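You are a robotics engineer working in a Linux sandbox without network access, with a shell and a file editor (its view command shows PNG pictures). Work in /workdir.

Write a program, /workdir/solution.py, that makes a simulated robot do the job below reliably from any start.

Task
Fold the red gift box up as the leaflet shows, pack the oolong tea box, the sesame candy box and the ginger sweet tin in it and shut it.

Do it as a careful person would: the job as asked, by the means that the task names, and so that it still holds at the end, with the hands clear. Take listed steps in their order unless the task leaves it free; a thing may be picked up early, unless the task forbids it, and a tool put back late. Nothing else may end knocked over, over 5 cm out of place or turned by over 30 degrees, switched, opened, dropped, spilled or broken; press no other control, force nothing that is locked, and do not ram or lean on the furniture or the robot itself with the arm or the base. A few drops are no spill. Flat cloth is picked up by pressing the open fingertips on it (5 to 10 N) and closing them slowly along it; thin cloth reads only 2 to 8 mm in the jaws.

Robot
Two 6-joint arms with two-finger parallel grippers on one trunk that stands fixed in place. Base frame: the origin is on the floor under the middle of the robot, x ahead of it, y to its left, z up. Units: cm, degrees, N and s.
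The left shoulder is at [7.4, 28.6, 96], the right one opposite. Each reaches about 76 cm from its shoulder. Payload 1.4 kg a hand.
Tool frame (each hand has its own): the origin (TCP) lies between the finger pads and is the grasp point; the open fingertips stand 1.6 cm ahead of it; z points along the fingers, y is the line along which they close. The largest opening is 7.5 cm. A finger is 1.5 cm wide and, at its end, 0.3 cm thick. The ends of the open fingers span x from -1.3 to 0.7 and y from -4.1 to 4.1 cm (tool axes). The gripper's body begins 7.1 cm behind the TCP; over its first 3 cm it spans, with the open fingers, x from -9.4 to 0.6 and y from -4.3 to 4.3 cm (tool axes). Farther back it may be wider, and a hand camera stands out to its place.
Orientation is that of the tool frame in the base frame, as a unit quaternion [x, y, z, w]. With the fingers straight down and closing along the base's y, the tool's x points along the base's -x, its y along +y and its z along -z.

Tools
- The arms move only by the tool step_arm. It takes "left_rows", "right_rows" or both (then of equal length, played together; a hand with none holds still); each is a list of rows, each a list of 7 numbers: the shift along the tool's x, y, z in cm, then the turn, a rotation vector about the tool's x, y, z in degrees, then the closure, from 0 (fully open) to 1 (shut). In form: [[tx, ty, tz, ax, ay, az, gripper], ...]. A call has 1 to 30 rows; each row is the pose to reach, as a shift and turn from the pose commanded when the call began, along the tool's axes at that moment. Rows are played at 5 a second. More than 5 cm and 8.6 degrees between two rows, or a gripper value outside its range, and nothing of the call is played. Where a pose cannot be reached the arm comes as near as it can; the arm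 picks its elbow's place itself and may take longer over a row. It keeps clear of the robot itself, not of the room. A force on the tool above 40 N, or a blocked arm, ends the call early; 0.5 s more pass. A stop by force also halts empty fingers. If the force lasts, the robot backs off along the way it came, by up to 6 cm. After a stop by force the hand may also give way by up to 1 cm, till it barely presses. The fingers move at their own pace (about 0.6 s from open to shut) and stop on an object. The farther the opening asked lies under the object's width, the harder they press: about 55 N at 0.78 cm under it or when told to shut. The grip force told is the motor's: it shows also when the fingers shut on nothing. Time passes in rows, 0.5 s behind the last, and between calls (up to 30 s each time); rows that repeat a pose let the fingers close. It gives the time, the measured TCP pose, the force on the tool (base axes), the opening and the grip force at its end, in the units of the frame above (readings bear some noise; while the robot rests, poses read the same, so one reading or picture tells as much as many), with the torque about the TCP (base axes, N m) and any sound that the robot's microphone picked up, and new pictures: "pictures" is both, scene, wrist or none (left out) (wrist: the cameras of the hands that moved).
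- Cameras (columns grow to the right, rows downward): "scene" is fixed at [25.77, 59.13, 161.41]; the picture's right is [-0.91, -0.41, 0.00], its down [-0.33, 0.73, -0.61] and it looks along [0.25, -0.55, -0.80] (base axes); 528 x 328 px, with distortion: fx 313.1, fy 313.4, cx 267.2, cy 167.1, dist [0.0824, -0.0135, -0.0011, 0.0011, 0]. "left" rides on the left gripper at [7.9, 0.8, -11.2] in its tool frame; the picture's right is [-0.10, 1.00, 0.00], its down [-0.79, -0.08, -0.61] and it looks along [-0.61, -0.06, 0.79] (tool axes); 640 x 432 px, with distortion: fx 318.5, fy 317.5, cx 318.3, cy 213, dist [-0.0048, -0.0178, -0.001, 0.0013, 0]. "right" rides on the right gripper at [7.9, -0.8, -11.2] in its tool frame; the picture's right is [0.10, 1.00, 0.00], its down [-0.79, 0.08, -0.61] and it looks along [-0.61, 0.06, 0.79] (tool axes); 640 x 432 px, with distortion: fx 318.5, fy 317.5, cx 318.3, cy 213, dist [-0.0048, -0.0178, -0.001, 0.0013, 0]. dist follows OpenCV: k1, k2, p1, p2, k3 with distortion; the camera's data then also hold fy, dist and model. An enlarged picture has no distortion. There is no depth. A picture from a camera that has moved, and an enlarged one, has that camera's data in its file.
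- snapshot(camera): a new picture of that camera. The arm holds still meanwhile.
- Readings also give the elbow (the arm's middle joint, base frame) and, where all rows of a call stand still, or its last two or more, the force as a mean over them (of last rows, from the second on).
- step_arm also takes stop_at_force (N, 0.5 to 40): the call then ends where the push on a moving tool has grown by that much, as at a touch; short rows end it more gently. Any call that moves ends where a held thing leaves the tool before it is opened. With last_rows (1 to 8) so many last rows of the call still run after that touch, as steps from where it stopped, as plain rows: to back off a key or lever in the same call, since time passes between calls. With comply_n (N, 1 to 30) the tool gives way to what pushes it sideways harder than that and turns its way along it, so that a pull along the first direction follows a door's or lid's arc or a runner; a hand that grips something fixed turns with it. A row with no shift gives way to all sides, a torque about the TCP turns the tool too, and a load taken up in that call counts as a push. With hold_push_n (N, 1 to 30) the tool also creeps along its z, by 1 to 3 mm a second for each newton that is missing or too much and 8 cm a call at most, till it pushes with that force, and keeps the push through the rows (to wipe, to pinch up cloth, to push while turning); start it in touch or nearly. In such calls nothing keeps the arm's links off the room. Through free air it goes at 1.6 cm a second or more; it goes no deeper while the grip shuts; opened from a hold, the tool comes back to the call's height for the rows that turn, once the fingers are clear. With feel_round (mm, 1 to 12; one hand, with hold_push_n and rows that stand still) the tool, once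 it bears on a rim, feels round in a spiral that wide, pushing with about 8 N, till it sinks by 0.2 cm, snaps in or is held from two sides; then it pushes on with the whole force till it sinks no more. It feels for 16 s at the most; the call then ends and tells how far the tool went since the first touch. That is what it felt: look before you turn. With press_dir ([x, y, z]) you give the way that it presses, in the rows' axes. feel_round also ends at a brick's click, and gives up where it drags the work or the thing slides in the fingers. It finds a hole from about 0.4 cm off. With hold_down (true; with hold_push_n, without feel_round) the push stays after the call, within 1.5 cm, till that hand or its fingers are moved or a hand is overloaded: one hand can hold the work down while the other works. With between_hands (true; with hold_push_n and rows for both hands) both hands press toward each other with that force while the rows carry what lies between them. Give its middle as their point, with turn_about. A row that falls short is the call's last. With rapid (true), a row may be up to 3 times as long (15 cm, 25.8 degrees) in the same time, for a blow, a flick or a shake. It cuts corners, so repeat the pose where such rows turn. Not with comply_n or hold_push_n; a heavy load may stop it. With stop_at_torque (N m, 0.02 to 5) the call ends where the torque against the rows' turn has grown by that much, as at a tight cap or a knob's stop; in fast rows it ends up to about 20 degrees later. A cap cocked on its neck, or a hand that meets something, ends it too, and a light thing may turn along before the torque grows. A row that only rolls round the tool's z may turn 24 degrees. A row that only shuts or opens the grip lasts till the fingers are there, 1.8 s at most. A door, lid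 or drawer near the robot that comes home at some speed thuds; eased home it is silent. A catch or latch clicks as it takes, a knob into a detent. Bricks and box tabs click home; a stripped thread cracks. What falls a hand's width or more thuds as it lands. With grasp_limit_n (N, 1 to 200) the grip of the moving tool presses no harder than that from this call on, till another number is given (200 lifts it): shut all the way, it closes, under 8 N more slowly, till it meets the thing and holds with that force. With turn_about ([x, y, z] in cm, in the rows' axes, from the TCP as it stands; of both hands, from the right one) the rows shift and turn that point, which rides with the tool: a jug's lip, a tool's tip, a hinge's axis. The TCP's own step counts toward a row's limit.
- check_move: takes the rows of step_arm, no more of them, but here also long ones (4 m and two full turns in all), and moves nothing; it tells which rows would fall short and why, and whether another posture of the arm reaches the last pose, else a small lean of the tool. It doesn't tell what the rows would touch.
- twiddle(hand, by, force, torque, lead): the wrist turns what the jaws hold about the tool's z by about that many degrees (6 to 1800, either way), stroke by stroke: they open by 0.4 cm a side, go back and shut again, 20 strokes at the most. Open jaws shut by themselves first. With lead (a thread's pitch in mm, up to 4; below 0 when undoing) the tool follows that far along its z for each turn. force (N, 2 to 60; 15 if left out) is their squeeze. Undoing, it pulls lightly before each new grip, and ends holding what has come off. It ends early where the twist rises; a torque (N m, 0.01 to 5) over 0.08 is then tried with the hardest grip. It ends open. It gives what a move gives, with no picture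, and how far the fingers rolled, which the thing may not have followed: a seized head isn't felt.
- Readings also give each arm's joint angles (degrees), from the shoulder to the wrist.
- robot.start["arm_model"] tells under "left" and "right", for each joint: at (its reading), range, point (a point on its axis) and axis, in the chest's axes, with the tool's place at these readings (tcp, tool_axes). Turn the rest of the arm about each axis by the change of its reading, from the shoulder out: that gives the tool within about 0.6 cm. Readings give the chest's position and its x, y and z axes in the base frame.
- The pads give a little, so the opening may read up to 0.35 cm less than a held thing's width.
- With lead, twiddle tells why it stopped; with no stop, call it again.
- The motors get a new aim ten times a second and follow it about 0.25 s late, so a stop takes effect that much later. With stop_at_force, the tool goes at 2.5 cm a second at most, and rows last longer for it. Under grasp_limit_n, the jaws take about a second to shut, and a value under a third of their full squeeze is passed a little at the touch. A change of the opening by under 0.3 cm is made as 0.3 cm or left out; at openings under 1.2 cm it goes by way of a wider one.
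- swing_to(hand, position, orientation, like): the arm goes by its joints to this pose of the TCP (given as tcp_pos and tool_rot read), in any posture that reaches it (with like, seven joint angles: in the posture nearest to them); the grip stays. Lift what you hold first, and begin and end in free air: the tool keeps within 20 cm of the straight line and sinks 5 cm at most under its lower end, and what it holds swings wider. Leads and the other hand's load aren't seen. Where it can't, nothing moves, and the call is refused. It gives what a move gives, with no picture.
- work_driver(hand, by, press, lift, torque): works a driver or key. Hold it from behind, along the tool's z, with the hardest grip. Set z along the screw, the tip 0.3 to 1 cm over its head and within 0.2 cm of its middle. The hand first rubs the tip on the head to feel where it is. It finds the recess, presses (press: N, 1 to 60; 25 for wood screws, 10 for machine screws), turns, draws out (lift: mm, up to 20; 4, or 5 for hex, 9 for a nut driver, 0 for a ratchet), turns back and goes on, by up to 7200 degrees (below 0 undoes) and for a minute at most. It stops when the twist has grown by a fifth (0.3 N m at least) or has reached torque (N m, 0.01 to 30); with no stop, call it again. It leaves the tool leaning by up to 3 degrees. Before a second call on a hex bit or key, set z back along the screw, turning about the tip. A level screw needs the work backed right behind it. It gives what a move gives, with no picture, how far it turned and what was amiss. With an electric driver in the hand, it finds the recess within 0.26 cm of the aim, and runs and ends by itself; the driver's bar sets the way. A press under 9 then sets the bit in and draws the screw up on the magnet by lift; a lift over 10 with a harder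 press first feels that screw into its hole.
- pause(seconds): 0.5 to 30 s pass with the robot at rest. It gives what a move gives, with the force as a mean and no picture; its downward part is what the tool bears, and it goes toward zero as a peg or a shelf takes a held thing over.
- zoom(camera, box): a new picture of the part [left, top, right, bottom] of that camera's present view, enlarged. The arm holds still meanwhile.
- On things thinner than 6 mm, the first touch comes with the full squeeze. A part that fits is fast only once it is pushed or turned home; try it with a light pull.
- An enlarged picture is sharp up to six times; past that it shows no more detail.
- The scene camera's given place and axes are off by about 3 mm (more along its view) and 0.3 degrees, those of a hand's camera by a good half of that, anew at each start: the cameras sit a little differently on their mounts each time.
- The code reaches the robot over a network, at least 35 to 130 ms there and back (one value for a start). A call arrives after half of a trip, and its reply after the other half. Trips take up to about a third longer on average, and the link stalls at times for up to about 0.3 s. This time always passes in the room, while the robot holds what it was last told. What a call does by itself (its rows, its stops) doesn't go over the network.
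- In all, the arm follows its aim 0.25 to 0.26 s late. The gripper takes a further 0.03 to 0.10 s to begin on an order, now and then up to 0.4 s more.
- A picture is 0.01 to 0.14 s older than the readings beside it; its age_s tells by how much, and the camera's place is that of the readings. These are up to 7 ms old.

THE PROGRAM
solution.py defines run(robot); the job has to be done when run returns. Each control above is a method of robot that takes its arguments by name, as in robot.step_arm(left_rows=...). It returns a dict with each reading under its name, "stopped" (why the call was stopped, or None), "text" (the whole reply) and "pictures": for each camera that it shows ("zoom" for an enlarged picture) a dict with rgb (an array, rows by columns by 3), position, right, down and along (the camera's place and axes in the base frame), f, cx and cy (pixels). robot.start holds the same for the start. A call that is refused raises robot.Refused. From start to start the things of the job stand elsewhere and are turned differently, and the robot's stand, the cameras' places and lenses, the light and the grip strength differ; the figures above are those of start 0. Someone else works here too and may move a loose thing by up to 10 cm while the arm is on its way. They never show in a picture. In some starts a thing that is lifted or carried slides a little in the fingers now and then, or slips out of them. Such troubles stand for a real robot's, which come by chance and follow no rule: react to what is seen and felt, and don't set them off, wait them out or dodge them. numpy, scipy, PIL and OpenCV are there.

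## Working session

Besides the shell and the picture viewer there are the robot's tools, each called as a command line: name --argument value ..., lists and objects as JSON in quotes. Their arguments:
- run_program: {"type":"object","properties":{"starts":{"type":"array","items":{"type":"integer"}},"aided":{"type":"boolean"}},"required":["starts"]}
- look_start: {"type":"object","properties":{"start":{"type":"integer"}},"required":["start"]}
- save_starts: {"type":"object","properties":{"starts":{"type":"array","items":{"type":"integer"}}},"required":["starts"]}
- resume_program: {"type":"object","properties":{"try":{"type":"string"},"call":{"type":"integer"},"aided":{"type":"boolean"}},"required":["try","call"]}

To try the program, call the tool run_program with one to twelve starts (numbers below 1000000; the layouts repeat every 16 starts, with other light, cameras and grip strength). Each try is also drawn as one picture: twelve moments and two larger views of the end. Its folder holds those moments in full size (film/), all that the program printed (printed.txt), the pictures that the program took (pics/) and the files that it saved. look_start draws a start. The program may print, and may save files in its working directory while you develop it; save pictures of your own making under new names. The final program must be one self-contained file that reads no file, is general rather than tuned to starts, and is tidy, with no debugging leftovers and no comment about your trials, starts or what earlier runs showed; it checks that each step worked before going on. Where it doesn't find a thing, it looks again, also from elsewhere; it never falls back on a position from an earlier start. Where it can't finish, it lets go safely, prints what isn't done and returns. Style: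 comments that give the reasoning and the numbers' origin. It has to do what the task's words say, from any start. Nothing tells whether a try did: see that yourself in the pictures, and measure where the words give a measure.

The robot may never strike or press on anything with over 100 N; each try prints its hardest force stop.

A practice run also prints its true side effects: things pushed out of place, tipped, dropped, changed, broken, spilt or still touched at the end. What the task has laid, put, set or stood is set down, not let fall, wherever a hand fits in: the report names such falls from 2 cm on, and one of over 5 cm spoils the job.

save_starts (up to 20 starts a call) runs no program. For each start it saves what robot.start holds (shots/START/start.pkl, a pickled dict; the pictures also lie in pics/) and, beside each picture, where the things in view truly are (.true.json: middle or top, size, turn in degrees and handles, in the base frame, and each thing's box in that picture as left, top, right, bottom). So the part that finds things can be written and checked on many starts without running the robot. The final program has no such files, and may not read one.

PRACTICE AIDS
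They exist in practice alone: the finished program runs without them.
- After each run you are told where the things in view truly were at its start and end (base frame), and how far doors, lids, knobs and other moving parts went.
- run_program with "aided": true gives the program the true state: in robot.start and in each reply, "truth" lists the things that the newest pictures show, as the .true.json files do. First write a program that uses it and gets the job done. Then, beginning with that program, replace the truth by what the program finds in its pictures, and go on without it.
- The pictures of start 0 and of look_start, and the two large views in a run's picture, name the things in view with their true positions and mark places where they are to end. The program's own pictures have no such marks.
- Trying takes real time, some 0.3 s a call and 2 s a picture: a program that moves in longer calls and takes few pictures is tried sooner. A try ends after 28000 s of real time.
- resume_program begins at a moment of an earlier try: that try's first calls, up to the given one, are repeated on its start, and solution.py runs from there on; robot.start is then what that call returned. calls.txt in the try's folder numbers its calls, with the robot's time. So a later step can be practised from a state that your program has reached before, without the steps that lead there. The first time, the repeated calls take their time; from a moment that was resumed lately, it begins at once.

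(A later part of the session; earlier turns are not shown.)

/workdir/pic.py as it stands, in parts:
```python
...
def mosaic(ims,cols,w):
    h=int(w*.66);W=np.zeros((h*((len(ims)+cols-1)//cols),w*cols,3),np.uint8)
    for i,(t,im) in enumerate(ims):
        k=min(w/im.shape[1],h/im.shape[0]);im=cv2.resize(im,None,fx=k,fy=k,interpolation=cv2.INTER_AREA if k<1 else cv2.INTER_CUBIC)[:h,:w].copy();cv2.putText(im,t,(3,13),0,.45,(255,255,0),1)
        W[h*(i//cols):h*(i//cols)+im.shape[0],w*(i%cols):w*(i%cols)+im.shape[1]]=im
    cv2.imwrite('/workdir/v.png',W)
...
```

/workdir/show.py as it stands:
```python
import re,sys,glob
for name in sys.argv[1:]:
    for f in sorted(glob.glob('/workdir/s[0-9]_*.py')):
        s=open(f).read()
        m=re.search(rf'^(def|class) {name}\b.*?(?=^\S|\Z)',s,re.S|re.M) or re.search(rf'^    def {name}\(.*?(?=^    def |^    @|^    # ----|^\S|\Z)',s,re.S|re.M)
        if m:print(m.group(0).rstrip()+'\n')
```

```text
start 147: the program ran to its end; ended at 1457 s after 898 calls; force stops 0; side effects: none; picture: runs/094_start147/film.png
truly, at the start (base frame, cm): red gift box middle [49.9, 13.1, 74.1], turned 10.0 degrees; oolong tea box middle [56.5, -9.6, 75.5], turned 102.0 degrees; red gift box inside top [49.8, 13.5, 74.3], turned 10.0 degrees; sesame candy box middle [49.0, -11.2, 75.3], turned 102.0 degrees; ginger sweet tin middle [41.4, -12.7, 75.3], turned 102.0 degrees; gift tray middle [49.0, -11.2, 74.7], turned 102.0 degrees; red gift box left inner wall middle [29.1, 9.3, 74.1], turned to 0.0 degrees (shut 90.0, open 0.0); red gift box left wall top middle [32.7, 10.0, 74.1], turned to 0.0 degrees (shut 90.0, open 0.0); red gift box left back ear middle [35.5, 20.3, 74.1], turned to 0.0 degrees (shut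 90.0, open 0.0); red gift box left outer wall middle [36.4, 10.7, 74.1], turned to 0.0 degrees (shut 90.0, open 0.0); red gift box left front ear middle [38.9, 1.3, 74.1], turned to -0.0 degrees (shut 90.0, open 0.0); red gift box left lid wing middle [34.9, 30.2, 74.1], turned to 0.0 degrees (shut 90.0, open 0.0); red gift box back wall middle [48.1, 22.8, 74.1], turned to -0.0 degrees (shut 90.0, open 0.0); red gift box front wall middle [51.6, 3.5, 74.1], turned to 0.0 degrees (shut 90.0, open 0.0); red gift box lid middle [46.4, 32.2, 74.1], turned to 0.0 degrees (shut 90.0, open 0.0); red gift box tuck flap middle [44.8, 41.4, 74.1], turned to -0.0 degrees (shut 90.0, open 0.0)
truly, at the end (base frame, cm): red gift box middle [40.6, 10.8, 74.1], turned -91.0 degrees; red gift box left wall top middle [40.8, 20.8, 81.0], turned to 82.8 degrees (shut 90.0, open 0.0); red gift box left outer wall middle [40.8, 21.2, 77.6], turned to 89.6 degrees (shut 90.0, open 0.0); red gift box left lid wing middle [40.9, 20.0, 78.2], turned to 90.2 degrees (shut 90.0, open 0.0); red gift box left inner wall middle [40.8, 20.4, 77.7], turned to 96.5 degrees (shut 90.0, open 0.0); red gift box lid middle [40.7, 10.8, 80.7], turned to 91.5 degrees (shut 90.0, open 0.0); red gift box front wall middle [34.1, 10.9, 77.5], turned to 89.4 degrees (shut 90.0, open 0.0); red gift box tuck flap middle [34.5, 10.9, 77.4], turned to 88.1 degrees (shut 90.0, open 0.0); gift tray middle [49.2, -11.0, 74.7], turned 101.0 degrees; red gift box right wall top middle [40.4, 0.8, 81.0], turned to 79.7 degrees (shut 90.0, open 0.0); red gift box back wall middle [46.9, 10.7, 77.6], turned to 90.6 degrees (shut 90.0, open 0.0); red gift box right front ear middle [36.8, 0.9, 77.5], turned to 89.6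 degrees (shut 90.0, open 0.0); red gift box right outer wall middle [40.4, 0.5, 77.6], turned to 89.7 degrees (shut 90.0, open 0.0); red gift box right inner wall middle [40.4, 1.2, 77.7], turned to 99.6 degrees (shut 90.0, open 0.0)
truly, parts that move: red gift box left inner wall turns from 90 (shut) to 0 (open) degrees: 0 at the start, 0 to 109.3 on the way, 96.5 at the end; red gift box left wall top turns from 90 (shut) to 0 (open) degrees: 0 at the start, -0.1 to 90.7 on the way, 82.8 at the end; red gift box left back ear turns from 90 (shut) to 0 (open) degrees: 0 at the start, -52.3 to 158.8 on the way, 89.6 at the end; red gift box left outer wall turns from 90 (shut) to 0 (open) degrees: 0 at the start, -0.1 to 90.4 on the way, 89.6 at the end; red gift box left front ear turns from 90 (shut) to 0 (open) degrees: -0 at the start, -17.5 to 147.9 on the way, 89.6 at the end; red gift box left lid wing turns from 90 (shut) to 0 (open) degrees: 0 at the start, 0 to 150.8 on the way, 90.2 at the end; red gift box back wall turns from 90 (shut) to 0 (open) degrees: -0 at the start, -0 to 154.2 on the way, 90.6 at the end; red gift box front wall turns from 90 (shut) to 0 (open) degrees: 0 at the start, 0 to 142.7 on the way, 89.4 at the end
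The box is folded, packed and shut.

start 148: the program ran to its end; ended at 1510 s after 977 calls; force stops 0; side effects: none; picture: runs/094_start148/film.png
truly, at the start (base frame, cm): red gift box middle [36.2, 15.2, 74.1], turned -87.0 degrees; oolong tea box middle [56.4, -20.7, 75.5], turned 97.0 degrees; red gift box inside top [36.6, 15.2, 74.3], turned -87.0 degrees; sesame candy box middle [48.9, -21.7, 75.3], turned 97.0 degrees; ginger sweet tin middle [41.2, -22.7, 75.3], turned 97.0 degrees; red gift box front wall middle [26.4, 14.6, 74.1], turned to 0.0 degrees (shut 90.0, open 0.0); red gift box right front ear middle [27.2, 1.8, 74.1], turned to -0.0 degrees (shut 90.0, open 0.0); red gift box right outer wall middle [36.9, 1.4, 74.1], turned to 0.0 degrees (shut 90.0, open 0.0); red gift box right wall top middle [37.1, -2.3, 74.1], turned to 0.0 degrees (shut 90.0, open 0.0); red gift box back wall middle [46.0, 15.7, 74.1], turned to -0.0 degrees (shut 90.0, open 0.0); red gift box right back ear middle [46.5, 2.8, 74.1], turned to 0.0 degrees (shut 90.0, open 0.0); red gift box right inner wall middle [37.3, -6.0, 74.1], turned to 0.0 degrees (shut 90.0, open 0.0); red gift box left front ear middle [25.8, 27.5, 74.1], turned to -0.0 degrees (shut 90.0, open 0.0); red gift box left outer wall middle [35.5, 28.9, 74.1], turned to 0.0 degrees (shut 90.0, open 0.0); red gift box left wall top middle [35.3, 32.6, 74.1], turned to 0.0 degrees (shut 90.0, open 0.0); red gift box left back ear middle [45.2, 28.5, 74.1], turned to 0.0 degrees (shut 90.0, open 0.0)
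truly, at the end (base frame, cm): red gift box middle [42.0, 9.9, 74.1], turned -92.0 degrees; red gift box left wall top middle [42.4, 20.0, 81.0], turned to 79.9 degrees (shut 90.0, open 0.0); red gift box left outer wall middle [42.4, 20.3, 77.6], turned to 89.7 degrees (shut 90.0, open 0.0); red gift box left inner wall middle [42.4, 19.6, 77.7], turned to 99.4 degrees (shut 90.0, open 0.0); red gift box left lid wing middle [42.4, 19.1, 78.2], turned to 90.9 degrees (shut 90.0, open 0.0); gift tray middle [49.1, -21.7, 74.7], turned 97.0 degrees; red gift box lid middle [42.1, 9.9, 80.7], turned to 91.5 degrees (shut 90.0, open 0.0); red gift box front wall middle [35.6, 10.2, 77.5], turned to 89.4 degrees (shut 90.0, open 0.0); red gift box tuck flap middle [35.9, 10.2, 77.4], turned to 88.1 degrees (shut 90.0, open 0.0); red gift box right wall top middle [41.6, -0.1, 81.0], turned to 82.2 degrees (shut 90.0, open 0.0); red gift box right front ear middle [38.1, 0.1, 77.5], turned to 89.6 degrees (shut 90.0, open 0.0); red gift box back wall middle [48.4, 9.7, 77.6], turned to 90.6 degrees (shut 90.0, open 0.0); red gift box right outer wall middle [41.6, -0.4, 77.6], turned to 89.6 degrees (shut 90.0, open 0.0); red gift box right inner wall middle [41.7, 0.3, 77.7], turned to 97.1 degrees (shut 90.0, open 0.0); red gift box right lid wing middle [41.8, 0.9, 78.2], turned to 92.9 degrees (shut 90.0, open 0.0)
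truly, parts that move: red gift box front wall turns from 90 (shut) to 0 (open) degrees: 0 at the start, 0 to 141.9 on the way, 89.4 at the end; red gift box right front ear turns from 90 (shut) to 0 (open) degrees: -0 at the start, -14.5 to 145.9 on the way, 89.6 at the end; red gift box right outer wall turns from 90 (shut) to 0 (open) degrees: 0 at the start, 0 to 90.5 on the way, 89.6 at the end; red gift box right wall top turns from 90 (shut) to 0 (open) degrees: 0 at the start, -0.1 to 84.1 on the way, 82.2 at the end; red gift box back wall turns from 90 (shut) to 0 (open) degrees: -0 at the start, -0.1 to 161.6 on the way, 90.6 at the end; red gift box right back ear turns from 90 (shut) to 0 (open) degrees: 0 at the start, -76.4 to 154.7 on the way, 89.6 at the end; red gift box right inner wall turns from 90 (shut) to 0 (open) degrees: 0 at the start, 0 to 138.2 on the way, 97.1 at the end; red gift box left front ear turns from 90 (shut) to 0 (open) degrees: -0 at the start, -14.5 to 148.6 on the way, 89.6 at the end
The box is folded, packed and shut.

start 149: the program ran to its end; ended at 1447 s after 928 calls; force stops 0; side effects: none; picture: runs/094_start149/film.png
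truly, at the start (base frame, cm): red gift box middle [40.8, 11.5, 74.1], turned -77.0 degrees; oolong tea box middle [40.5, -36.4, 75.5], turned 5.0 degrees; red gift box inside top [41.2, 11.6, 74.3], turned -77.0 degrees; sesame candy box middle [39.8, -28.9, 75.3], turned 5.0 degrees; ginger sweet tin middle [39.1, -21.1, 75.3], turned 5.0 degrees; red gift box front wall middle [31.3, 9.3, 74.1], turned to 0.0 degrees (shut 90.0, open 0.0); red gift box right front ear middle [34.3, -3.2, 74.1], turned to -0.0 degrees (shut 90.0, open 0.0); gift tray middle [39.8, -28.9, 74.7], turned 5.0 degrees; red gift box left front ear middle [28.5, 21.8, 74.1], turned to -0.0 degrees (shut 90.0, open 0.0); red gift box right outer wall middle [43.9, -1.9, 74.1], turned to 0.0 degrees (shut 90.0, open 0.0); red gift box right wall top middle [44.7, -5.6, 74.1], turned to 0.0 degrees (shut 90.0, open 0.0); red gift box left outer wall middle [37.7, 24.9, 74.1], turned to 0.0 degrees (shut 90.0, open 0.0); red gift box right inner wall middle [45.6, -9.1, 74.1], turned to 0.0 degrees (shut 90.0, open 0.0); red gift box back wall middle [50.3, 13.7, 74.1], turned to -0.0 degrees (shut 90.0, open 0.0); red gift box left wall top middle [36.8, 28.5, 74.1], turned to 0.0 degrees (shut 90.0, open 0.0); red gift box right back ear middle [53.1, 1.1, 74.1], turned to 0.0 degrees (shut 90.0, open 0.0)
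truly, at the end (base frame, cm): red gift box middle [40.8, 11.9, 74.1], turned -91.0 degrees; gift tray middle [39.8, -28.9, 74.7], turned 5.0 degrees; red gift box left wall top middle [41.0, 21.9, 81.0], turned to 80.0 degrees (shut 90.0, open 0.0); red gift box left outer wall middle [41.0, 22.2, 77.6], turned to 89.7 degrees (shut 90.0, open 0.0); red gift box left lid wing middle [41.1, 21.1, 78.2], turned to 89.6 degrees (shut 90.0, open 0.0); red gift box left inner wall middle [41.0, 21.5, 77.7], turned to 99.3 degrees (shut 90.0, open 0.0); red gift box lid middle [40.9, 11.9, 80.7], turned to 91.4 degrees (shut 90.0, open 0.0); red gift box front wall middle [34.4, 12.0, 77.5], turned to 89.4 degrees (shut 90.0, open 0.0); red gift box tuck flap middle [34.7, 12.0, 77.4], turned to 88.2 degrees (shut 90.0, open 0.0); red gift box back wall middle [47.2, 11.8, 77.6], turned to 90.7 degrees (shut 90.0, open 0.0); red gift box right wall top middle [40.7, 1.9, 81.0], turned to 83.0 degrees (shut 90.0, open 0.0); red gift box right outer wall middle [40.7, 1.5, 77.6], turned to 89.6 degrees (shut 90.0, open 0.0); red gift box right inner wall middle [40.7, 2.3, 77.7], turned to 96.4 degrees (shut 90.0, open 0.0); red gift box right lid wing middle [40.8, 2.8, 78.2], turned to 91.8 degrees (shut 90.0, open 0.0)
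truly, parts that move: red gift box front wall turns from 90 (shut) to 0 (open) degrees: 0 at the start, -0.1 to 142.1 on the way, 89.4 at the end; red gift box right front ear turns from 90 (shut) to 0 (open) degrees: -0 at the start, -14.8 to 160.8 on the way, 89.6 at the end; red gift box left front ear turns from 90 (shut) to 0 (open) degrees: -0 at the start, -14.8 to 152.6 on the way, 89.6 at the end; red gift box right outer wall turns from 90 (shut) to 0 (open) degrees: 0 at the start, 0 to 90.6 on the way, 89.6 at the end; red gift box right wall top turns from 90 (shut) to 0 (open) degrees: 0 at the start, -0.1 to 84.8 on the way, 83 at the end; red gift box left outer wall turns from 90 (shut) to 0 (open) degrees: 0 at the start, 0 to 90.5 on the way, 89.7 at the end; red gift box right inner wall turns from 90 (shut) to 0 (open) degrees: 0 at the start, 0 to 133.8 on the way, 96.4 at the end; red gift box back wall turns from 90 (shut) to 0 (open) degrees: -0 at the start, -0 to 152.2 on the way, 90.7 at the end
The box is folded, packed and shut.

start 150: the program ran to its end; ended at 1359 s after 852 calls; force stops 0; side effects: none; picture: runs/094_start150/film.png
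truly, at the start (base frame, cm): red gift box middle [37.0, 29.0, 74.1], turned -52.0 degrees; oolong tea box middle [58.6, -10.9, 75.5], turned 132.0 degrees; red gift box inside top [37.3, 29.2, 74.3], turned -52.0 degrees; sesame candy box middle [52.9, -16.0, 75.3], turned 132.0 degrees; ginger sweet tin middle [47.1, -21.2, 75.3], turned 132.0 degrees; red gift box front wall middle [29.3, 22.9, 74.1], turned to 0.0 degrees (shut 90.0, open 0.0); red gift box right front ear middle [37.4, 12.9, 74.1], turned to -0.0 degrees (shut 90.0, open 0.0); red gift box right outer wall middle [45.5, 18.2, 74.1], turned to 0.0 degrees (shut 90.0, open 0.0); red gift box right wall top middle [47.8, 15.3, 74.1], turned to 0.0 degrees (shut 90.0, open 0.0); red gift box left front ear middle [21.4, 33.1, 74.1], turned to -0.0 degrees (shut 90.0, open 0.0); red gift box right inner wall middle [50.1, 12.4, 74.1], turned to 0.0 degrees (shut 90.0, open 0.0); red gift box left outer wall middle [28.4, 39.8, 74.1], turned to 0.0 degrees (shut 90.0, open 0.0); red gift box back wall middle [44.7, 35.1, 74.1], turned to -0.0 degrees (shut 90.0, open 0.0); red gift box right back ear middle [52.5, 24.9, 74.1], turned to 0.0 degrees (shut 90.0, open 0.0); red gift box left wall top middle [26.1, 42.7, 74.1], turned to 0.0 degrees (shut 90.0, open 0.0); red gift box left back ear middle [36.6, 45.1, 74.1], turned to 0.0 degrees (shut 90.0, open 0.0)
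truly, at the end (base frame, cm): red gift box middle [40.7, 11.1, 74.1], turned -92.0 degrees; red gift box left wall top middle [41.1, 21.1, 81.0], turned to 84.8 degrees (shut 90.0, open 0.0); red gift box left outer wall middle [41.1, 21.5, 77.6], turned to 89.6 degrees (shut 90.0, open 0.0); red gift box left lid wing middle [41.1, 20.3, 78.2], turned to 90.8 degrees (shut 90.0, open 0.0); red gift box left inner wall middle [41.1, 20.8, 77.7], turned to 94.6 degrees (shut 90.0, open 0.0); red gift box lid middle [40.8, 11.1, 80.7], turned to 91.4 degrees (shut 90.0, open 0.0); red gift box front wall middle [34.3, 11.3, 77.5], turned to 89.4 degrees (shut 90.0, open 0.0); red gift box tuck flap middle [34.6, 11.3, 77.4], turned to 88.3 degrees (shut 90.0, open 0.0); gift tray middle [53.4, -16.0, 74.7], turned 133.0 degrees; red gift box right wall top middle [40.4, 1.1, 81.0], turned to 86.4 degrees (shut 90.0, open 0.0); red gift box back wall middle [47.1, 10.9, 77.6], turned to 90.8 degrees (shut 90.0, open 0.0); red gift box right outer wall middle [40.4, 0.8, 77.6], turned to 89.6 degrees (shut 90.0, open 0.0); red gift box right inner wall middle [40.4, 1.5, 77.6], turned to 93.0 degrees (shut 90.0, open 0.0); red gift box right lid wing middle [40.5, 1.9, 78.2], turned to 89.1 degrees (shut 90.0, open 0.0)
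truly, parts that move: red gift box front wall turns from 90 (shut) to 0 (open) degrees: 0 at the start, 0 to 143.1 on the way, 89.4 at the end; red gift box right front ear turns from 90 (shut) to 0 (open) degrees: -0 at the start, -18.6 to 155.6 on the way, 89.6 at the end; red gift box right outer wall turns from 90 (shut) to 0 (open) degrees: 0 at the start, 0 to 90.5 on the way, 89.6 at the end; red gift box right wall top turns from 90 (shut) to 0 (open) degrees: 0 at the start, 0 to 88.4 on the way, 86.4 at the end; red gift box left front ear turns from 90 (shut) to 0 (open) degrees: -0 at the start, -18.6 to 148.6 on the way, 89.6 at the end; red gift box right inner wall turns from 90 (shut) to 0 (open) degrees: 0 at the start, 0 to 136.8 on the way, 93 at the end; red gift box left outer wall turns from 90 (shut) to 0 (open) degrees: 0 at the start, 0 to 90.4 on the way, 89.6 at the end; red gift box back wall turns from 90 (shut) to 0 (open) degrees: -0 at the start, -0.1 to 153.3 on the way, 90.8 at the end
The box is folded, packed and shut.

start 151: the program ran to its end; ended at 1416 s after 952 calls; force stops 0; side effects: none; picture: runs/094_start151/film.png
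truly, at the start (base frame, cm): red gift box middle [42.9, 9.0, 74.1], turned -133.0 degrees; oolong tea box middle [44.4, -20.3, 75.5], turned 133.0 degrees; red gift box inside top [43.1, 8.8, 74.3], turned -133.0 degrees; sesame candy box middle [38.8, -25.5, 75.3], turned 133.0 degrees; ginger sweet tin middle [33.2, -30.9, 75.3], turned 133.0 degrees; red gift box right front ear middle [27.0, 6.2, 74.1], turned to -0.0 degrees (shut 90.0, open 0.0); red gift box right outer wall middle [33.5, -1.0, 74.1], turned to 0.0 degrees (shut 90.0, open 0.0); red gift box right wall top middle [30.9, -3.8, 74.1], turned to 0.0 degrees (shut 90.0, open 0.0); red gift box right inner wall middle [28.4, -6.4, 74.1], turned to 0.0 degrees (shut 90.0, open 0.0); red gift box front wall middle [35.7, 15.7, 74.1], turned to 0.0 degrees (shut 90.0, open 0.0); red gift box right back ear middle [41.1, -7.0, 74.1], turned to 0.0 degrees (shut 90.0, open 0.0); gift tray middle [38.8, -25.5, 74.7], turned 133.0 degrees; red gift box back wall middle [50.0, 2.3, 74.1], turned to -0.0 degrees (shut 90.0, open 0.0); red gift box right lid wing middle [49.1, -12.9, 74.1], turned to 0.0 degrees (shut 90.0, open 0.0); red gift box left front ear middle [44.6, 25.0, 74.1], turned to -0.0 degrees (shut 90.0, open 0.0); red gift box left outer wall middle [52.2, 19.1, 74.1], turned to 0.0 degrees (shut 90.0, open 0.0)
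truly, at the end (base frame, cm): red gift box middle [41.7, 12.0, 74.1], turned -90.0 degrees; gift tray middle [39.4, -25.2, 74.7], turned 133.0 degrees; red gift box left wall top middle [41.7, 22.0, 81.0], turned to 79.3 degrees (shut 90.0, open 0.0); red gift box left outer wall middle [41.7, 22.3, 77.6], turned to 89.7 degrees (shut 90.0, open 0.0); red gift box left inner wall middle [41.7, 21.6, 77.7], turned to 100.0 degrees (shut 90.0, open 0.0); red gift box left lid wing middle [41.8, 21.1, 78.2], turned to 90.4 degrees (shut 90.0, open 0.0); red gift box lid middle [41.8, 12.0, 80.7], turned to 91.5 degrees (shut 90.0, open 0.0); red gift box front wall middle [35.2, 12.0, 77.5], turned to 89.4 degrees (shut 90.0, open 0.0); red gift box tuck flap middle [35.6, 12.0, 77.4], turned to 88.1 degrees (shut 90.0, open 0.0); red gift box right wall top middle [41.6, 1.9, 81.0], turned to 79.9 degrees (shut 90.0, open 0.0); red gift box back wall middle [48.0, 11.9, 77.6], turned to 90.6 degrees (shut 90.0, open 0.0); red gift box right front ear middle [38.1, 2.0, 77.5], turned to 89.6 degrees (shut 90.0, open 0.0); red gift box right outer wall middle [41.6, 1.6, 77.6], turned to 89.7 degrees (shut 90.0, open 0.0); red gift box right inner wall middle [41.6, 2.3, 77.7], turned to 99.4 degrees (shut 90.0, open 0.0)
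truly, parts that move: red gift box right front ear turns from 90 (shut) to 0 (open) degrees: -0 at the start, -19.6 to 154.2 on the way, 89.6 at the end; red gift box right outer wall turns from 90 (shut) to 0 (open) degrees: 0 at the start, 0 to 90.5 on the way, 89.7 at the end; red gift box right wall top turns from 90 (shut) to 0 (open) degrees: 0 at the start, -0.1 to 81.7 on the way, 79.9 at the end; red gift box right inner wall turns from 90 (shut) to 0 (open) degrees: 0 at the start, 0 to 138.3 on the way, 99.4 at the end; red gift box front wall turns from 90 (shut) to 0 (open) degrees: 0 at the start, 0 to 143.5 on the way, 89.4 at the end; red gift box right back ear turns from 90 (shut) to 0 (open) degrees: 0 at the start, -70.2 to 153.6 on the way, 89.6 at the end; red gift box back wall turns from 90 (shut) to 0 (open) degrees: -0 at the start, -0 to 159.9 on the way, 90.6 at the end; red gift box right lid wing turns from 90 (shut) to 0 (open) degrees: 0 at the start, -2.9 to 150.6 on the way, 90.1 at the end
The box is folded, packed and shut.

start 152: the program ran to its end; ended at 1478 s after 936 calls; force stops 0; side effects: sesame candy box was let fall 2 cm into its place; picture: runs/094_start152/film.png
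truly, at the start (base frame, cm): red gift box middle [33.4, 21.9, 74.1], turned -66.0 degrees; oolong tea box middle [46.5, -15.9, 75.5], turned 104.0 degrees; red gift box inside top [33.8, 22.1, 74.3], turned -66.0 degrees; sesame candy box middle [39.2, -17.7, 75.3], turned 104.0 degrees; ginger sweet tin middle [31.6, -19.6, 75.3], turned 104.0 degrees; gift tray middle [39.2, -17.7, 74.7], turned 104.0 degrees; red gift box front wall middle [24.4, 18.0, 74.1], turned to 0.0 degrees (shut 90.0, open 0.0); red gift box back wall middle [42.4, 25.9, 74.1], turned to -0.0 degrees (shut 90.0, open 0.0); red gift box right outer wall middle [38.9, 9.3, 74.1], turned to 0.0 degrees (shut 90.0, open 0.0); red gift box left outer wall middle [27.8, 34.5, 74.1], turned to 0.0 degrees (shut 90.0, open 0.0); red gift box right back ear middle [47.4, 14.0, 74.1], turned to 0.0 degrees (shut 90.0, open 0.0); red gift box right front ear middle [29.7, 6.2, 74.1], turned to -0.0 degrees (shut 90.0, open 0.0); red gift box right wall top middle [40.4, 5.9, 74.1], turned to 0.0 degrees (shut 90.0, open 0.0); red gift box left back ear middle [37.1, 37.6, 74.1], turned to 0.0 degrees (shut 90.0, open 0.0); red gift box left front ear middle [19.4, 29.8, 74.1], turned to -0.0 degrees (shut 90.0, open 0.0); red gift box left wall top middle [26.3, 37.9, 74.1], turned to 0.0 degrees (shut 90.0, open 0.0)
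truly, at the end (base frame, cm): red gift box middle [41.5, 11.8, 74.1], turned -92.0 degrees; red gift box left wall top middle [41.8, 21.8, 81.0], turned to 80.4 degrees (shut 90.0, open 0.0); red gift box left front ear middle [38.2, 21.9, 77.5], turned to 89.6 degrees (shut 90.0, open 0.0); gift tray middle [39.7, -17.6, 74.7], turned 104.0 degrees; red gift box left outer wall middle [41.8, 22.1, 77.6], turned to 89.7 degrees (shut 90.0, open 0.0); red gift box left inner wall middle [41.8, 21.4, 77.7], turned to 98.9 degrees (shut 90.0, open 0.0); red gift box left lid wing middle [41.8, 20.9, 78.2], turned to 91.1 degrees (shut 90.0, open 0.0); red gift box lid middle [41.5, 11.8, 80.7], turned to 91.1 degrees (shut 90.0, open 0.0); red gift box front wall middle [35.0, 12.0, 77.5], turned to 89.4 degrees (shut 90.0, open 0.0); red gift box tuck flap middle [35.3, 12.0, 77.4], turned to 88.5 degrees (shut 90.0, open 0.0); red gift box back wall middle [47.8, 11.6, 77.6], turned to 91.0 degrees (shut 90.0, open 0.0); red gift box right wall top middle [41.2, 1.8, 81.0], turned to 89.3 degrees (shut 90.0, open 0.0); red gift box right outer wall middle [41.1, 1.4, 77.6], turned to 89.6 degrees (shut 90.0, open 0.0); red gift box right inner wall middle [41.2, 2.1, 77.6], turned to 91.0 degrees (shut 90.0, open 0.0); red gift box right lid wing middle [41.2, 2.5, 78.2], turned to 88.2 degrees (shut 90.0, open 0.0)
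truly, parts that move: red gift box front wall turns from 90 (shut) to 0 (open) degrees: 0 at the start, 0 to 142.2 on the way, 89.4 at the end; red gift box back wall turns from 90 (shut) to 0 (open) degrees: -0 at the start, -0 to 159.8 on the way, 91 at the end; red gift box right outer wall turns from 90 (shut) to 0 (open) degrees: 0 at the start, -1.2 to 90.5 on the way, 89.6 at the end; red gift box left outer wall turns from 90 (shut) to 0 (open) degrees: 0 at the start, -0.1 to 90.5 on the way, 89.7 at the end; red gift box right back ear turns from 90 (shut) to 0 (open) degrees: 0 at the start, -70.2 to 154.9 on the way, 89.6 at the end; red gift box right front ear turns from 90 (shut) to 0 (open) degrees: -0 at the start, -15.8 to 158 on the way, 89.6 at the end; red gift box right wall top turns from 90 (shut) to 0 (open) degrees: 0 at the start, -0.1 to 99.4 on the way, 89.3 at the end; red gift box left back ear turns from 90 (shut) to 0 (open) degrees: 0 at the start, -70.2 to 156.8 on the way, 89.6 at the end
The box is folded, packed and shut.
```

View /workdir/runs/094_start146/film.png

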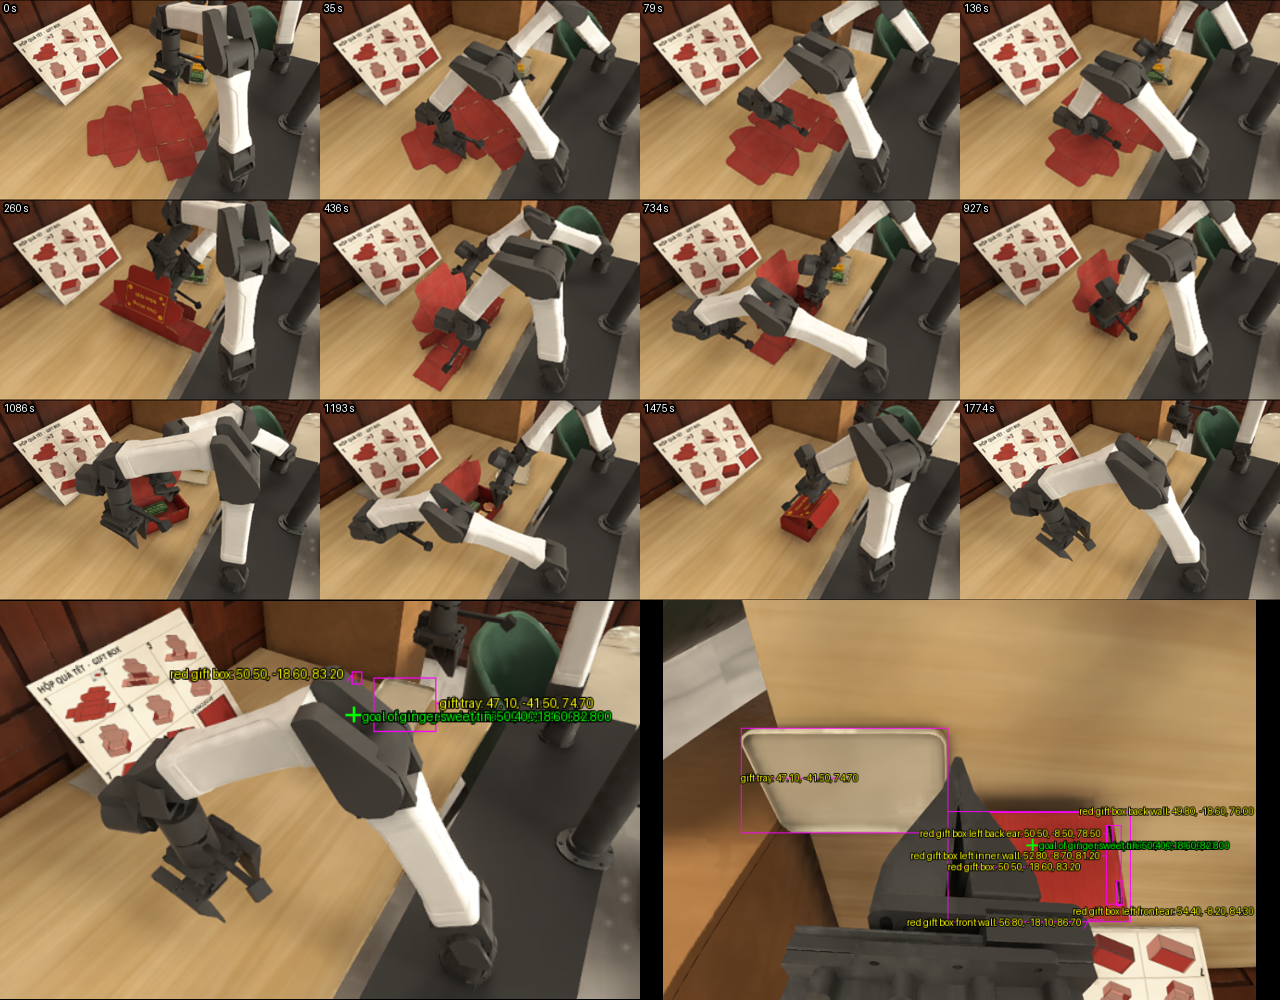

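```bash
cd /workdir && cp solution.py old/solution_094.py && cat runs/094_start146/printed.txt | tail; ls runs/094_start146; wc -l runs/094_start146/calls.txt; sed -n '860,1100p' runs/094_start146/calls.txt | cut -c1-150 | head -250
```

```text
Giving up: the front wall slips out of the fingers. Not done: shut the lid.
calls.txt
film
film.png
pics
printed.txt
solution.py
1100 runs/094_start146/calls.txt
860 1378.2 s step_arm
861 1385.4 s step_arm
862 1389.2 s step_arm
863 1389.3 s zoom
864 1389.4 s snapshot
865 1391.0 s step_arm
866 1392.3 s step_arm
867 1394.3 s step_arm
868 1400.2 s step_arm
869 1400.3 s zoom
870 1400.5 s snapshot
871 1402.1 s step_arm
872 1403.3 s step_arm
873 1404.3 s step_arm
874 1405.3 s step_arm
875 1406.4 s step_arm
876 1407.5 s step_arm
877 1408.5 s step_arm
878 1409.5 s step_arm
879 1410.5 s step_arm
880 1411.6 s step_arm
881 1412.8 s step_arm
882 1415.6 s pause
883 1418.8 s step_arm
884 1421.8 s step_arm
885 1421.9 s zoom
886 1422.0 s snapshot
887 1429.4 s step_arm
888 1431.7 s step_arm
889 1431.8 s zoom
890 1431.9 s snapshot
891 1433.8 s step_arm
892 1435.8 s step_arm
893 1437.6 s step_arm
894 1439.2 s step_arm
895 1439.4 s zoom
896 1440.8 s step_arm
897 1442.1 s step_arm
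898 1443.1 s step_arm
899 1444.5 s step_arm
900 1446.0 s step_arm
901 1449.9 s step_arm
902 1454.6 s step_arm
903 1454.7 s zoom
904 1454.8 s snapshot
905 1456.3 s step_arm
906 1457.3 s step_arm
907 1458.8 s step_arm
908 1459.6 s step_arm
909 1460.6 s step_arm
910 1461.6 s step_arm
911 1462.4 s step_arm
912 1463.9 s step_arm
913 1464.7 s step_arm
914 1466.0 s step_arm
915 1466.8 s step_arm
916 1468.0 s step_arm
917 1469.2 s step_arm
918 1470.5 s step_arm
919 1471.5 s step_arm
920 1472.5 s step_arm
921 1473.5 s step_arm
922 1474.6 s step_arm
923 1475.8 s step_arm
924 1476.8 s step_arm
925 1476.9 s zoom
926 1477.0 s snapshot
927 1477.6 s zoom
928 1477.8 s snapshot
929 1479.7 s step_arm
930 1481.0 s step_arm
931 1482.2 s step_arm
932 1484.0 s step_arm
933 1484.8 s step_arm
934 1485.6 s step_arm
935 1486.5 s step_arm
936 1487.4 s step_arm
937 1488.6 s step_arm
938 1519.2 s pause
939 1524.0 s step_arm
940 1524.2 s zoom
941 1524.3 s snapshot
942 1526.3 s step_arm
943 1526.4 s zoom
944 1526.5 s snapshot
945 1527.9 s step_arm
946 1528.2 s zoom
947 1528.3 s snapshot
948 1530.7 s step_arm
949 1531.5 s step_arm
950 1532.9 s step_arm
951 1534.8 s step_arm
952 1534.9 s zoom
953 1535.0 s snapshot
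954 1535.4 s zoom
955 1535.5 s snapshot
956 1535.8 s zoom
957 1535.9 s snapshot
958 1539.8 s step_arm
959 1547.9 s step_arm
960 1552.9 s step_arm
961 1553.0 s zoom
962 1553.2 s snapshot
963 1554.2 s step_arm
964 1555.0 s step_arm
965 1555.8 s step_arm
966 1556.7 s step_arm
967 1557.5 s step_arm
968 1558.3 s step_arm
969 1559.1 s step_arm
970 1559.9 s step_arm
971 1560.7 s step_arm
972 1561.5 s step_arm
973 1562.4 s step_arm
974 1563.2 s step_arm
975 1564.0 s step_arm
976 1564.8 s step_arm
977 1565.7 s step_arm
978 1566.5 s step_arm
979 1567.3 s step_arm
980 1568.1 s step_arm
981 1568.9 s step_arm
982 1569.8 s step_arm
983 1570.6 s step_arm
984 1576.7 s step_arm
985 1576.9 s zoom
986 1577.0 s snapshot
987 1578.4 s step_arm
988 1579.7 s step_arm
989 1580.9 s step_arm
990 1582.1 s step_arm
991 1583.3 s step_arm
992 1584.6 s step_arm
993 1585.8 s step_arm
994 1587.0 s step_arm
995 1588.3 s step_arm
996 1589.6 s step_arm
997 1590.8 s step_arm
998 1616.4 s pause
999 1619.6 s step_arm
1000 1620.5 s step_arm
1001 1621.3 s step_arm
1002 1622.1 s step_arm
1003 1622.9 s step_arm
1004 1623.7 s step_arm
1005 1624.5 s step_arm
1006 1625.3 s step_arm
1007 1626.2 s step_arm
1008 1626.3 s zoom
1009 1626.4 s snapshot
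1010 1630.4 s step_arm
1011 1637.1 s step_arm
1012 1639.1 s step_arm
1013 1642.1 s step_arm
1014 1642.2 s zoom
1015 1642.3 s snapshot
1016 1642.7 s zoom
1017 1642.8 s snapshot
1018 1644.3 s step_arm
1019 1644.5 s zoom
1020 1644.6 s snapshot
1021 1646.5 s step_arm
1022 1648.7 s step_arm
1023 1649.9 s step_arm
1024 1650.8 s step_arm
1025 1651.6 s step_arm
1026 1652.8 s step_arm
1027 1654.2 s step_arm
1028 1658.7 s step_arm
1029 1658.8 s zoom
1030 1658.9 s snapshot
1031 1659.4 s zoom
1032 1659.5 s snapshot
1033 1663.6 s step_arm
1034 1663.7 s zoom
1035 1663.8 s snapshot
1036 1664.3 s zoom
1037 1664.4 s snapshot
1038 1666.7 s step_arm
1039 1666.8 s zoom
1040 1667.0 s snapshot
1041 1667.4 s zoom
1042 1667.5 s snapshot
1043 1669.7 s step_arm
1044 1669.8 s zoom
1045 1669.9 s snapshot
1046 1671.9 s step_arm
1047 1673.9 s step_arm
1048 1675.3 s step_arm
1049 1676.4 s step_arm
1050 1677.2 s step_arm
1051 1678.6 s step_arm
1052 1680.0 s step_arm
1053 1684.8 s step_arm
1054 1684.9 s zoom
1055 1685.0 s snapshot
1056 1685.4 s zoom
1057 1685.5 s snapshot
1058 1692.4 s step_arm
1059 1692.5 s zoom
1060 1692.6 s snapshot
1061 1694.8 s step_arm
1062 1696.8 s step_arm
1063 1698.4 s step_arm
1064 1699.3 s step_arm
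1065 1700.3 s step_arm
1066 1701.5 s step_arm
1067 1702.9 s step_arm
1068 1709.0 s step_arm
1069 1709.1 s zoom
1070 1709.2 s snapshot
1071 1709.7 s zoom
1072 1709.8 s snapshot
1073 1716.8 s step_arm
1074 1717.9 s step_arm
1075 1718.0 s zoom
1076 1718.1 s snapshot
1077 1718.7 s zoom
1078 1718.8 s snapshot
1079 1722.9 s step_arm
1080 1724.7 s step_arm
1081 1725.5 s step_arm
1082 1725.7 s zoom
1083 1725.8 s snapshot
1084 1729.1 s step_arm
1085 1731.2 s step_arm
1086 1734.9 s step_arm
1087 1738.0 s step_arm
1088 1740.4 s step_arm
1089 1742.3 s step_arm
1090 1744.8 s step_arm
1091 1752.3 s step_arm
1092 1758.9 s step_arm
1093 1764.4 s step_arm
1094 1764.5 s zoom
1095 1764.6 s snapshot
1096 1766.8 s step_arm
1097 1768.8 s step_arm
1098 1770.7 s step_arm
1099 1772.9 s step_arm
1100 1773.8 s step_arm
```

```bash
cd /workdir && ls runs/094_start146/pics | grep png | tail -75 | tr '\n' ' '; cat pic.py; python3 show.py close_lid
```

```text
742_scene.png 743_right.png 745_right.png 747_right.png 755_zoom.png 756_right.png 757_right.png 767_zoom.png 768_right.png 769_right.png 770_right.png 772_zoom.png 773_right.png 774_right.png 775_right.png 777_zoom.png 778_right.png 779_right.png 780_right.png 782_zoom.png 783_right.png 788_zoom.png 791_zoom.png 792_left.png 793_right.png 809_zoom.png 810_left.png 811_right.png 813_zoom.png 814_left.png 815_right.png 819_zoom.png 820_left.png 821_right.png 831_zoom.png 832_left.png 836_zoom.png 838_zoom.png 839_right.png 840_left.png 857_zoom.png 858_right.png 859_left.png 861_zoom.png 862_right.png 863_left.png 867_zoom.png 868_right.png 869_left.png 874_zoom.png 882_zoom.png 883_left.png 905_zoom.png 906_left.png 911_zoom.png 912_left.png 916_zoom.png 917_right.png 923_zoom.png 924_left.png 939_zoom.png 940_left.png 943_zoom.png 944_left.png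 949_zoom.png 957_zoom.png 958_left.png 980_zoom.png 981_left.png 982_zoom.png 983_left.png 995_zoom.png 996_left.png 998_zoom.png 999_left.png """pic.py RUN cols width t0:t1[:cam] ... | n numbers: pictures of the records with those call numbers"""
import sys,pickle,glob,os,numpy as np,cv2
def run_dir(r):return sorted(glob.glob(f'/workdir/runs/{r}*'))[-1] if not os.path.isdir(f'/workdir/runs/{r}') else f'/workdir/runs/{r}'
def records(r):
    d=run_dir(r);f=open(d+'/rec.pkl','rb');R=[]
    while f.peek(1):R.append(pickle.load(f))
    if not os.path.exists(d+'/hash.pkl'):pickle.dump({int(cv2.imread(p).sum(dtype=np.int64)):p for p in glob.glob(d+'/pics/*.png')},open(d+'/hash.pkl','wb'))
    H=pickle.load(open(d+'/hash.pkl','rb'))
    for x in R:
        x['run']=os.path.basename(d)
        for v in x['views']:v['file']=H.get(v['hash'])
    return R
def mosaic(ims,cols,w):
    h=int(w*.66);W=np.zeros((h*((len(ims)+cols-1)//cols),w*cols,3),np.uint8)
    for i,(t,im) in enumerate(ims):
        k=min(w/im.shape[1],h/im.shape[0]);im=cv2.resize(im,None,fx=k,fy=k,interpolation=cv2.INTER_AREA if k<1 else cv2.INTER_CUBIC)[:h,:w].copy();cv2.putText(im,t,(3,13),0,.45,(255,255,0),1)
        W[h*(i//cols):h*(i//cols)+im.shape[0],w*(i%cols):w*(i%cols)+im.shape[1]]=im
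    cv2.imwrite('/workdir/v.png',W)
if __name__=='__main__':
    ims=[]
    for a in sys.argv[3:]:
        if not a[0].isdigit() or '_' in a:R=records(a);continue
        n,_,k=a.partition('.');x=min(R,key=lambda x:abs(x['n']-int(n)))
        ims+=[(f"{x['run'][4:]} {x['n']}",cv2.imread(v['file'])) for i,v in enumerate(x['views']) if k=='' or i==int(k)]
    mosaic(ims,int(sys.argv[1]),int(sys.argv[2]))
def close_lid(b, choosy):
    """The flap only passes behind the front wall when it is folded beyond 105. So lid and flap are
    held as a V between the fingers, which also leaves no net push that would slide the box.
    Tells whether the lid has gone all the way down."""
    def pushing(lid, tuck, push, width=JAWS):
        return astride(b, lid, tuck, (-push * sin(lid + tuck), push * cos(lid + tuck)), width)

    def sag():
        return b.goal['left'].p[2] - b.pose('left')[0][2]

    def give_up():
        b.move('left', *[Goal(*b.pose('left'), 0)] * 3)
        b.back_off('left', 10)
        return False

    b.approach('left', lambda: astride(b, b.angle('back wall', 'lid'), b.angle('tuck flap'), back=3),
               'lid', 'tuck flap')
    lid, tuck = b.angle('back wall', 'lid'), b.angle('tuck flap')
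    gain = ramp(lid, (80, 1), (130, 0))     # a lid that leans forward already has no room to follow
    b.move('left', astride(b, lid, tuck, back=1), speed=2)
    way = zip((0, 1, 2, 5, 8, 10), (*np.linspace(tuck, 94, 4), 101, 106), (1, 3, 4, 5, 6, 6))
    b.track('left', *[pushing(lid + gain * more, t, push) for more, t, push in way], speed=1)
    before = sag()
    b.move('left', *[pushing(lid + gain * 10, 106, 6, width) for width in (6.8, 6.1, 5.4, 4.7)], speed=1)
    if choosy and sag() - before > 1.6:         # held that low, the flap would be creased flat and lose its spring
        return give_up()
    way = ((13, 108, 4.4), (17, 112, 4.1), (21, 115, 4.1))
    b.track('left', *[astride(b, lid + gain * more, t, (1, -6), width) for more, t, width in way], speed=1)
    way = [*np.arange(142, lid + gain * 21 + 2, -6)[::-1], 147]
    b.track('left', *[astride(b, a, 115, (0, ramp(a, (100, -6), (150, -4))), 4.1) for a in way], speed=1)
    squeeze = b.now['left_gripper_force']       # 2 to 3 N while the V springs against the fingers
    b.see('left', guess={'lid': (57, 6), 'tuck flap': (114, 10)}, moved=2)
    if squeeze < 1 and b.angle('tuck flap') < 104:
        return give_up()
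    b.track('left', *[astride(b, a, 115, (0, -4), 4.1) for a in (152, 156, 159)], speed=1)
    # Turning the hand upright about the rear fingertip lets the flap spring against the wall.
    b.move('left', *[on_lid(b, 160, 5, *how) for how in ((42, 4.4), (35, 4.9), (29, 5.8), (22, JAWS))], speed=1)
    return press_lid(b, ((164, 6), (169, 7), (174, 8), (179, 9), (181, 14)))
```

```bash
cd /workdir && cat s6_pack.py | sed -n '/^def before_tuck/,$p' | head -330
```

```text
(no output)
```

```bash
cd /workdir && ls runs/094_start146/pics | grep png | sort -n | tail -75 | tr '\n' ' '; cat > mos.py <<'E'
import sys,cv2,glob
from pic import mosaic
d=sys.argv[3];a,b=int(sys.argv[4]),int(sys.argv[5]);ex=sys.argv[6] if len(sys.argv)>6 else ''
fs=sorted([(int(f.split('/')[-1].split('_')[0]),f) for f in glob.glob(f'runs/{d}/pics/*.png')])
mosaic([(f.split('/')[-1][:-4],cv2.imread(f)) for n,f in fs if a<=n<=b and ex in f],int(sys.argv[1]),int(sys.argv[2]))
E
python3 mos.py 4 400 094_start146 939 1025; grep -n "^def \|^class " s6_pack.py s7_run.py s5_fold.py
```

```text
905_zoom.png 906_left.png 911_zoom.png 912_left.png 916_zoom.png 917_right.png 923_zoom.png 924_left.png 939_zoom.png 940_left.png 943_zoom.png 944_left.png 949_zoom.png 957_zoom.png 958_left.png 980_zoom.png 981_left.png 982_zoom.png 983_left.png 995_zoom.png 996_left.png 998_zoom.png 999_left.png 1001_zoom.png 1002_left.png 1007_zoom.png 1008_left.png 1009_zoom.png 1010_left.png 1011_zoom.png 1012_left.png 1017_zoom.png 1018_right.png 1041_zoom.png 1042_left.png 1064_zoom.png 1065_left.png 1071_zoom.png 1072_left.png 1073_zoom.png 1074_left.png 1076_zoom.png 1077_left.png 1086_zoom.png 1087_left.png 1088_zoom.png 1089_left.png 1091_zoom.png 1092_left.png 1093_zoom.png 1094_left.png 1096_zoom.png 1097_left.png 1098_zoom.png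 1099_left.png 1101_zoom.png 1102_left.png 1111_zoom.png 1112_left.png 1113_zoom.png 1114_left.png 1116_zoom.png 1117_left.png 1126_zoom.png 1127_left.png 1128_zoom.png 1129_left.png 1132_zoom.png 1133_left.png 1134_zoom.png 1135_left.png 1140_zoom.png 1141_left.png 1152_zoom.png 1153_left.png s6_pack.py:10:class Item:
s6_pack.py:44:def items():
s6_pack.py:52:def patch(view, item, expected):
s6_pack.py:72:def off_rim(tray, points):
s6_pack.py:77:def search_item(b, item, views, reach):
s6_pack.py:92:def fit_item(item, view, play=.9):
s6_pack.py:121:def over_item(item, heading, tilt, lean, height=0, width=6.6):
s6_pack.py:130:def into_box(b, item, tilt, spot, width):
s6_pack.py:139:def hand_gaps(b, goal, frames):
s6_pack.py:148:def plan_grasp(b, item):
s6_pack.py:179:def find_item(b, item):
s6_pack.py:194:def pick(b, item):
s6_pack.py:237:def let_item_go(b, item, spot, rise=0):
s6_pack.py:248:def set_down(b, item):
s6_pack.py:275:def look_in(b, item=None):
s6_pack.py:281:def over_box(b, item=None):
s6_pack.py:287:def lies_in_box(b, item, nowhere_else=False):
s6_pack.py:301:def bring_in(b, item):
s6_pack.py:325:def slide_item(b, item):
s6_pack.py:336:def pack(b, item):
s6_pack.py:347:def check_packing(b, things):
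s6_pack.py:354:def make_ready(b):
s7_run.py:4:def job():
s7_run.py:20:def hands_off(b):
s7_run.py:30:def carry_out(b, step, *arguments):
s7_run.py:42:def run(robot):
s5_fold.py:4:def find_blank(b):
s5_fold.py:20:def find_tray(b, views):
s5_fold.py:30:def survey(b):
s5_fold.py:49:def way_to(b, goal, holder_gap=lambda place: 9):
s5_fold.py:81:def drag_goal(hand, xy, height, force=None):
s5_fold.py:89:def notch_holds(start, way):
s5_fold.py:101:def apart_by(place, other):
s5_fold.py:106:def part_ways(b, goal):
s5_fold.py:120:def drag_tracks(b, goal, slips):
s5_fold.py:153:def drag(b, tracks):
s5_fold.py:190:def lay_out(b):
s5_fold.py:210:class Grip:
s5_fold.py:276:def let_go(b):
s5_fold.py:283:def hold(b, hand, place=None, angle=90.5, wide=False):
s5_fold.py:307:def attempt(b, hand, action, *arguments):
s5_fold.py:317:def lift_front(b):
s5_fold.py:360:def on_wall(b, wall, angle, push=0, drag_down=0, radius=5.4):
s5_fold.py:371:def ears_of(wall):
s5_fold.py:375:def ease_off(b, hand, wall):
s5_fold.py:380:def fold_front(b, push):
s5_fold.py:400:def front_wall(b):
s5_fold.py:418:def hold_floor(b):
s5_fold.py:425:def leave_floor(b):
s5_fold.py:429:def lift_lid(b, push):
s5_fold.py:459:def on_page(b, angle, radius, closure=1, pull=0, lift=0):
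s5_fold.py:466:def turn_page(b):
s5_fold.py:502:def behind_wall(b, angle, by):
s5_fold.py:506:def prebend_back(b):
s5_fold.py:521:def set_backstop(b):
s5_fold.py:528:def push_back_wall(b, start):
s5_fold.py:537:def overfold_back(b, target):
s5_fold.py:562:def bend_lid_back(b, push):
s5_fold.py:575:def fold_back(b, target):
s5_fold.py:598:def bring_back(b):
s5_fold.py:607:def back_wall(b):
s5_fold.py:648:def wall_place(b):
s5_fold.py:664:def fold_flap(b, hand, flap, touch, entry, parents):
s5_fold.py:724:def on_ear(b, hand, which, angle, push=0, back=0, clear=0):
s5_fold.py:746:def fold_ears(b, hand):
s5_fold.py:761:def on_wing(b, hand, angle, push=0, back=0, radius=None, lid=None):
s5_fold.py:774:def fold_wing(b, hand):
s5_fold.py:794:def lift_side(b, hand, push):
s5_fold.py:830:def stand_back_wall(b, hand):
s5_fold.py:847:def on_side(b, hand, outer, bend, radius, push=0, back=0, gap=None):
s5_fold.py:860:def raise_side(b, hand, radius):
s5_fold.py:887:def hoist_side(b, hand):
s5_fold.py:910:def regrasp_side(b, hand):
s5_fold.py:921:def roll_side(b, hand, radius):
s5_fold.py:938:def on_hem(b, hand, x, y, z, width, press=0, lean=38):
s5_fold.py:948:def slacken(b, hand):
s5_fold.py:961:def close_hem(b, hand):
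s5_fold.py:976:def click_side(b, hand):
s5_fold.py:1006:def side_keys(b, hand):
s5_fold.py:1021:def end_ears(b, hand):
s5_fold.py:1031:def end_wall(b, hand):
s5_fold.py:1056:def on_tuck(b, lid, tuck, off=0, closure=1):
s5_fold.py:1064:def twist_tuck(b):
s5_fold.py:1082:def fold_tuck(b):
s5_fold.py:1094:def astride(b, lid, tuck, force=(0, 0), width=JAWS, back=0):
s5_fold.py:1102:def on_lid(b, lid, press, tilt, width=JAWS, back=0):
s5_fold.py:1109:def close_lid(b, choosy):
s5_fold.py:1149:def press_lid(b, way):
s5_fold.py:1161:def press_again(b):
s5_fold.py:1167:def before_tuck(b, lid, tuck, off=0):
s5_fold.py:1173:def over_front(b, up=0, back=0, press=0):
s5_fold.py:1180:def open_lid(b):
s5_fold.py:1203:def shut(b):
```

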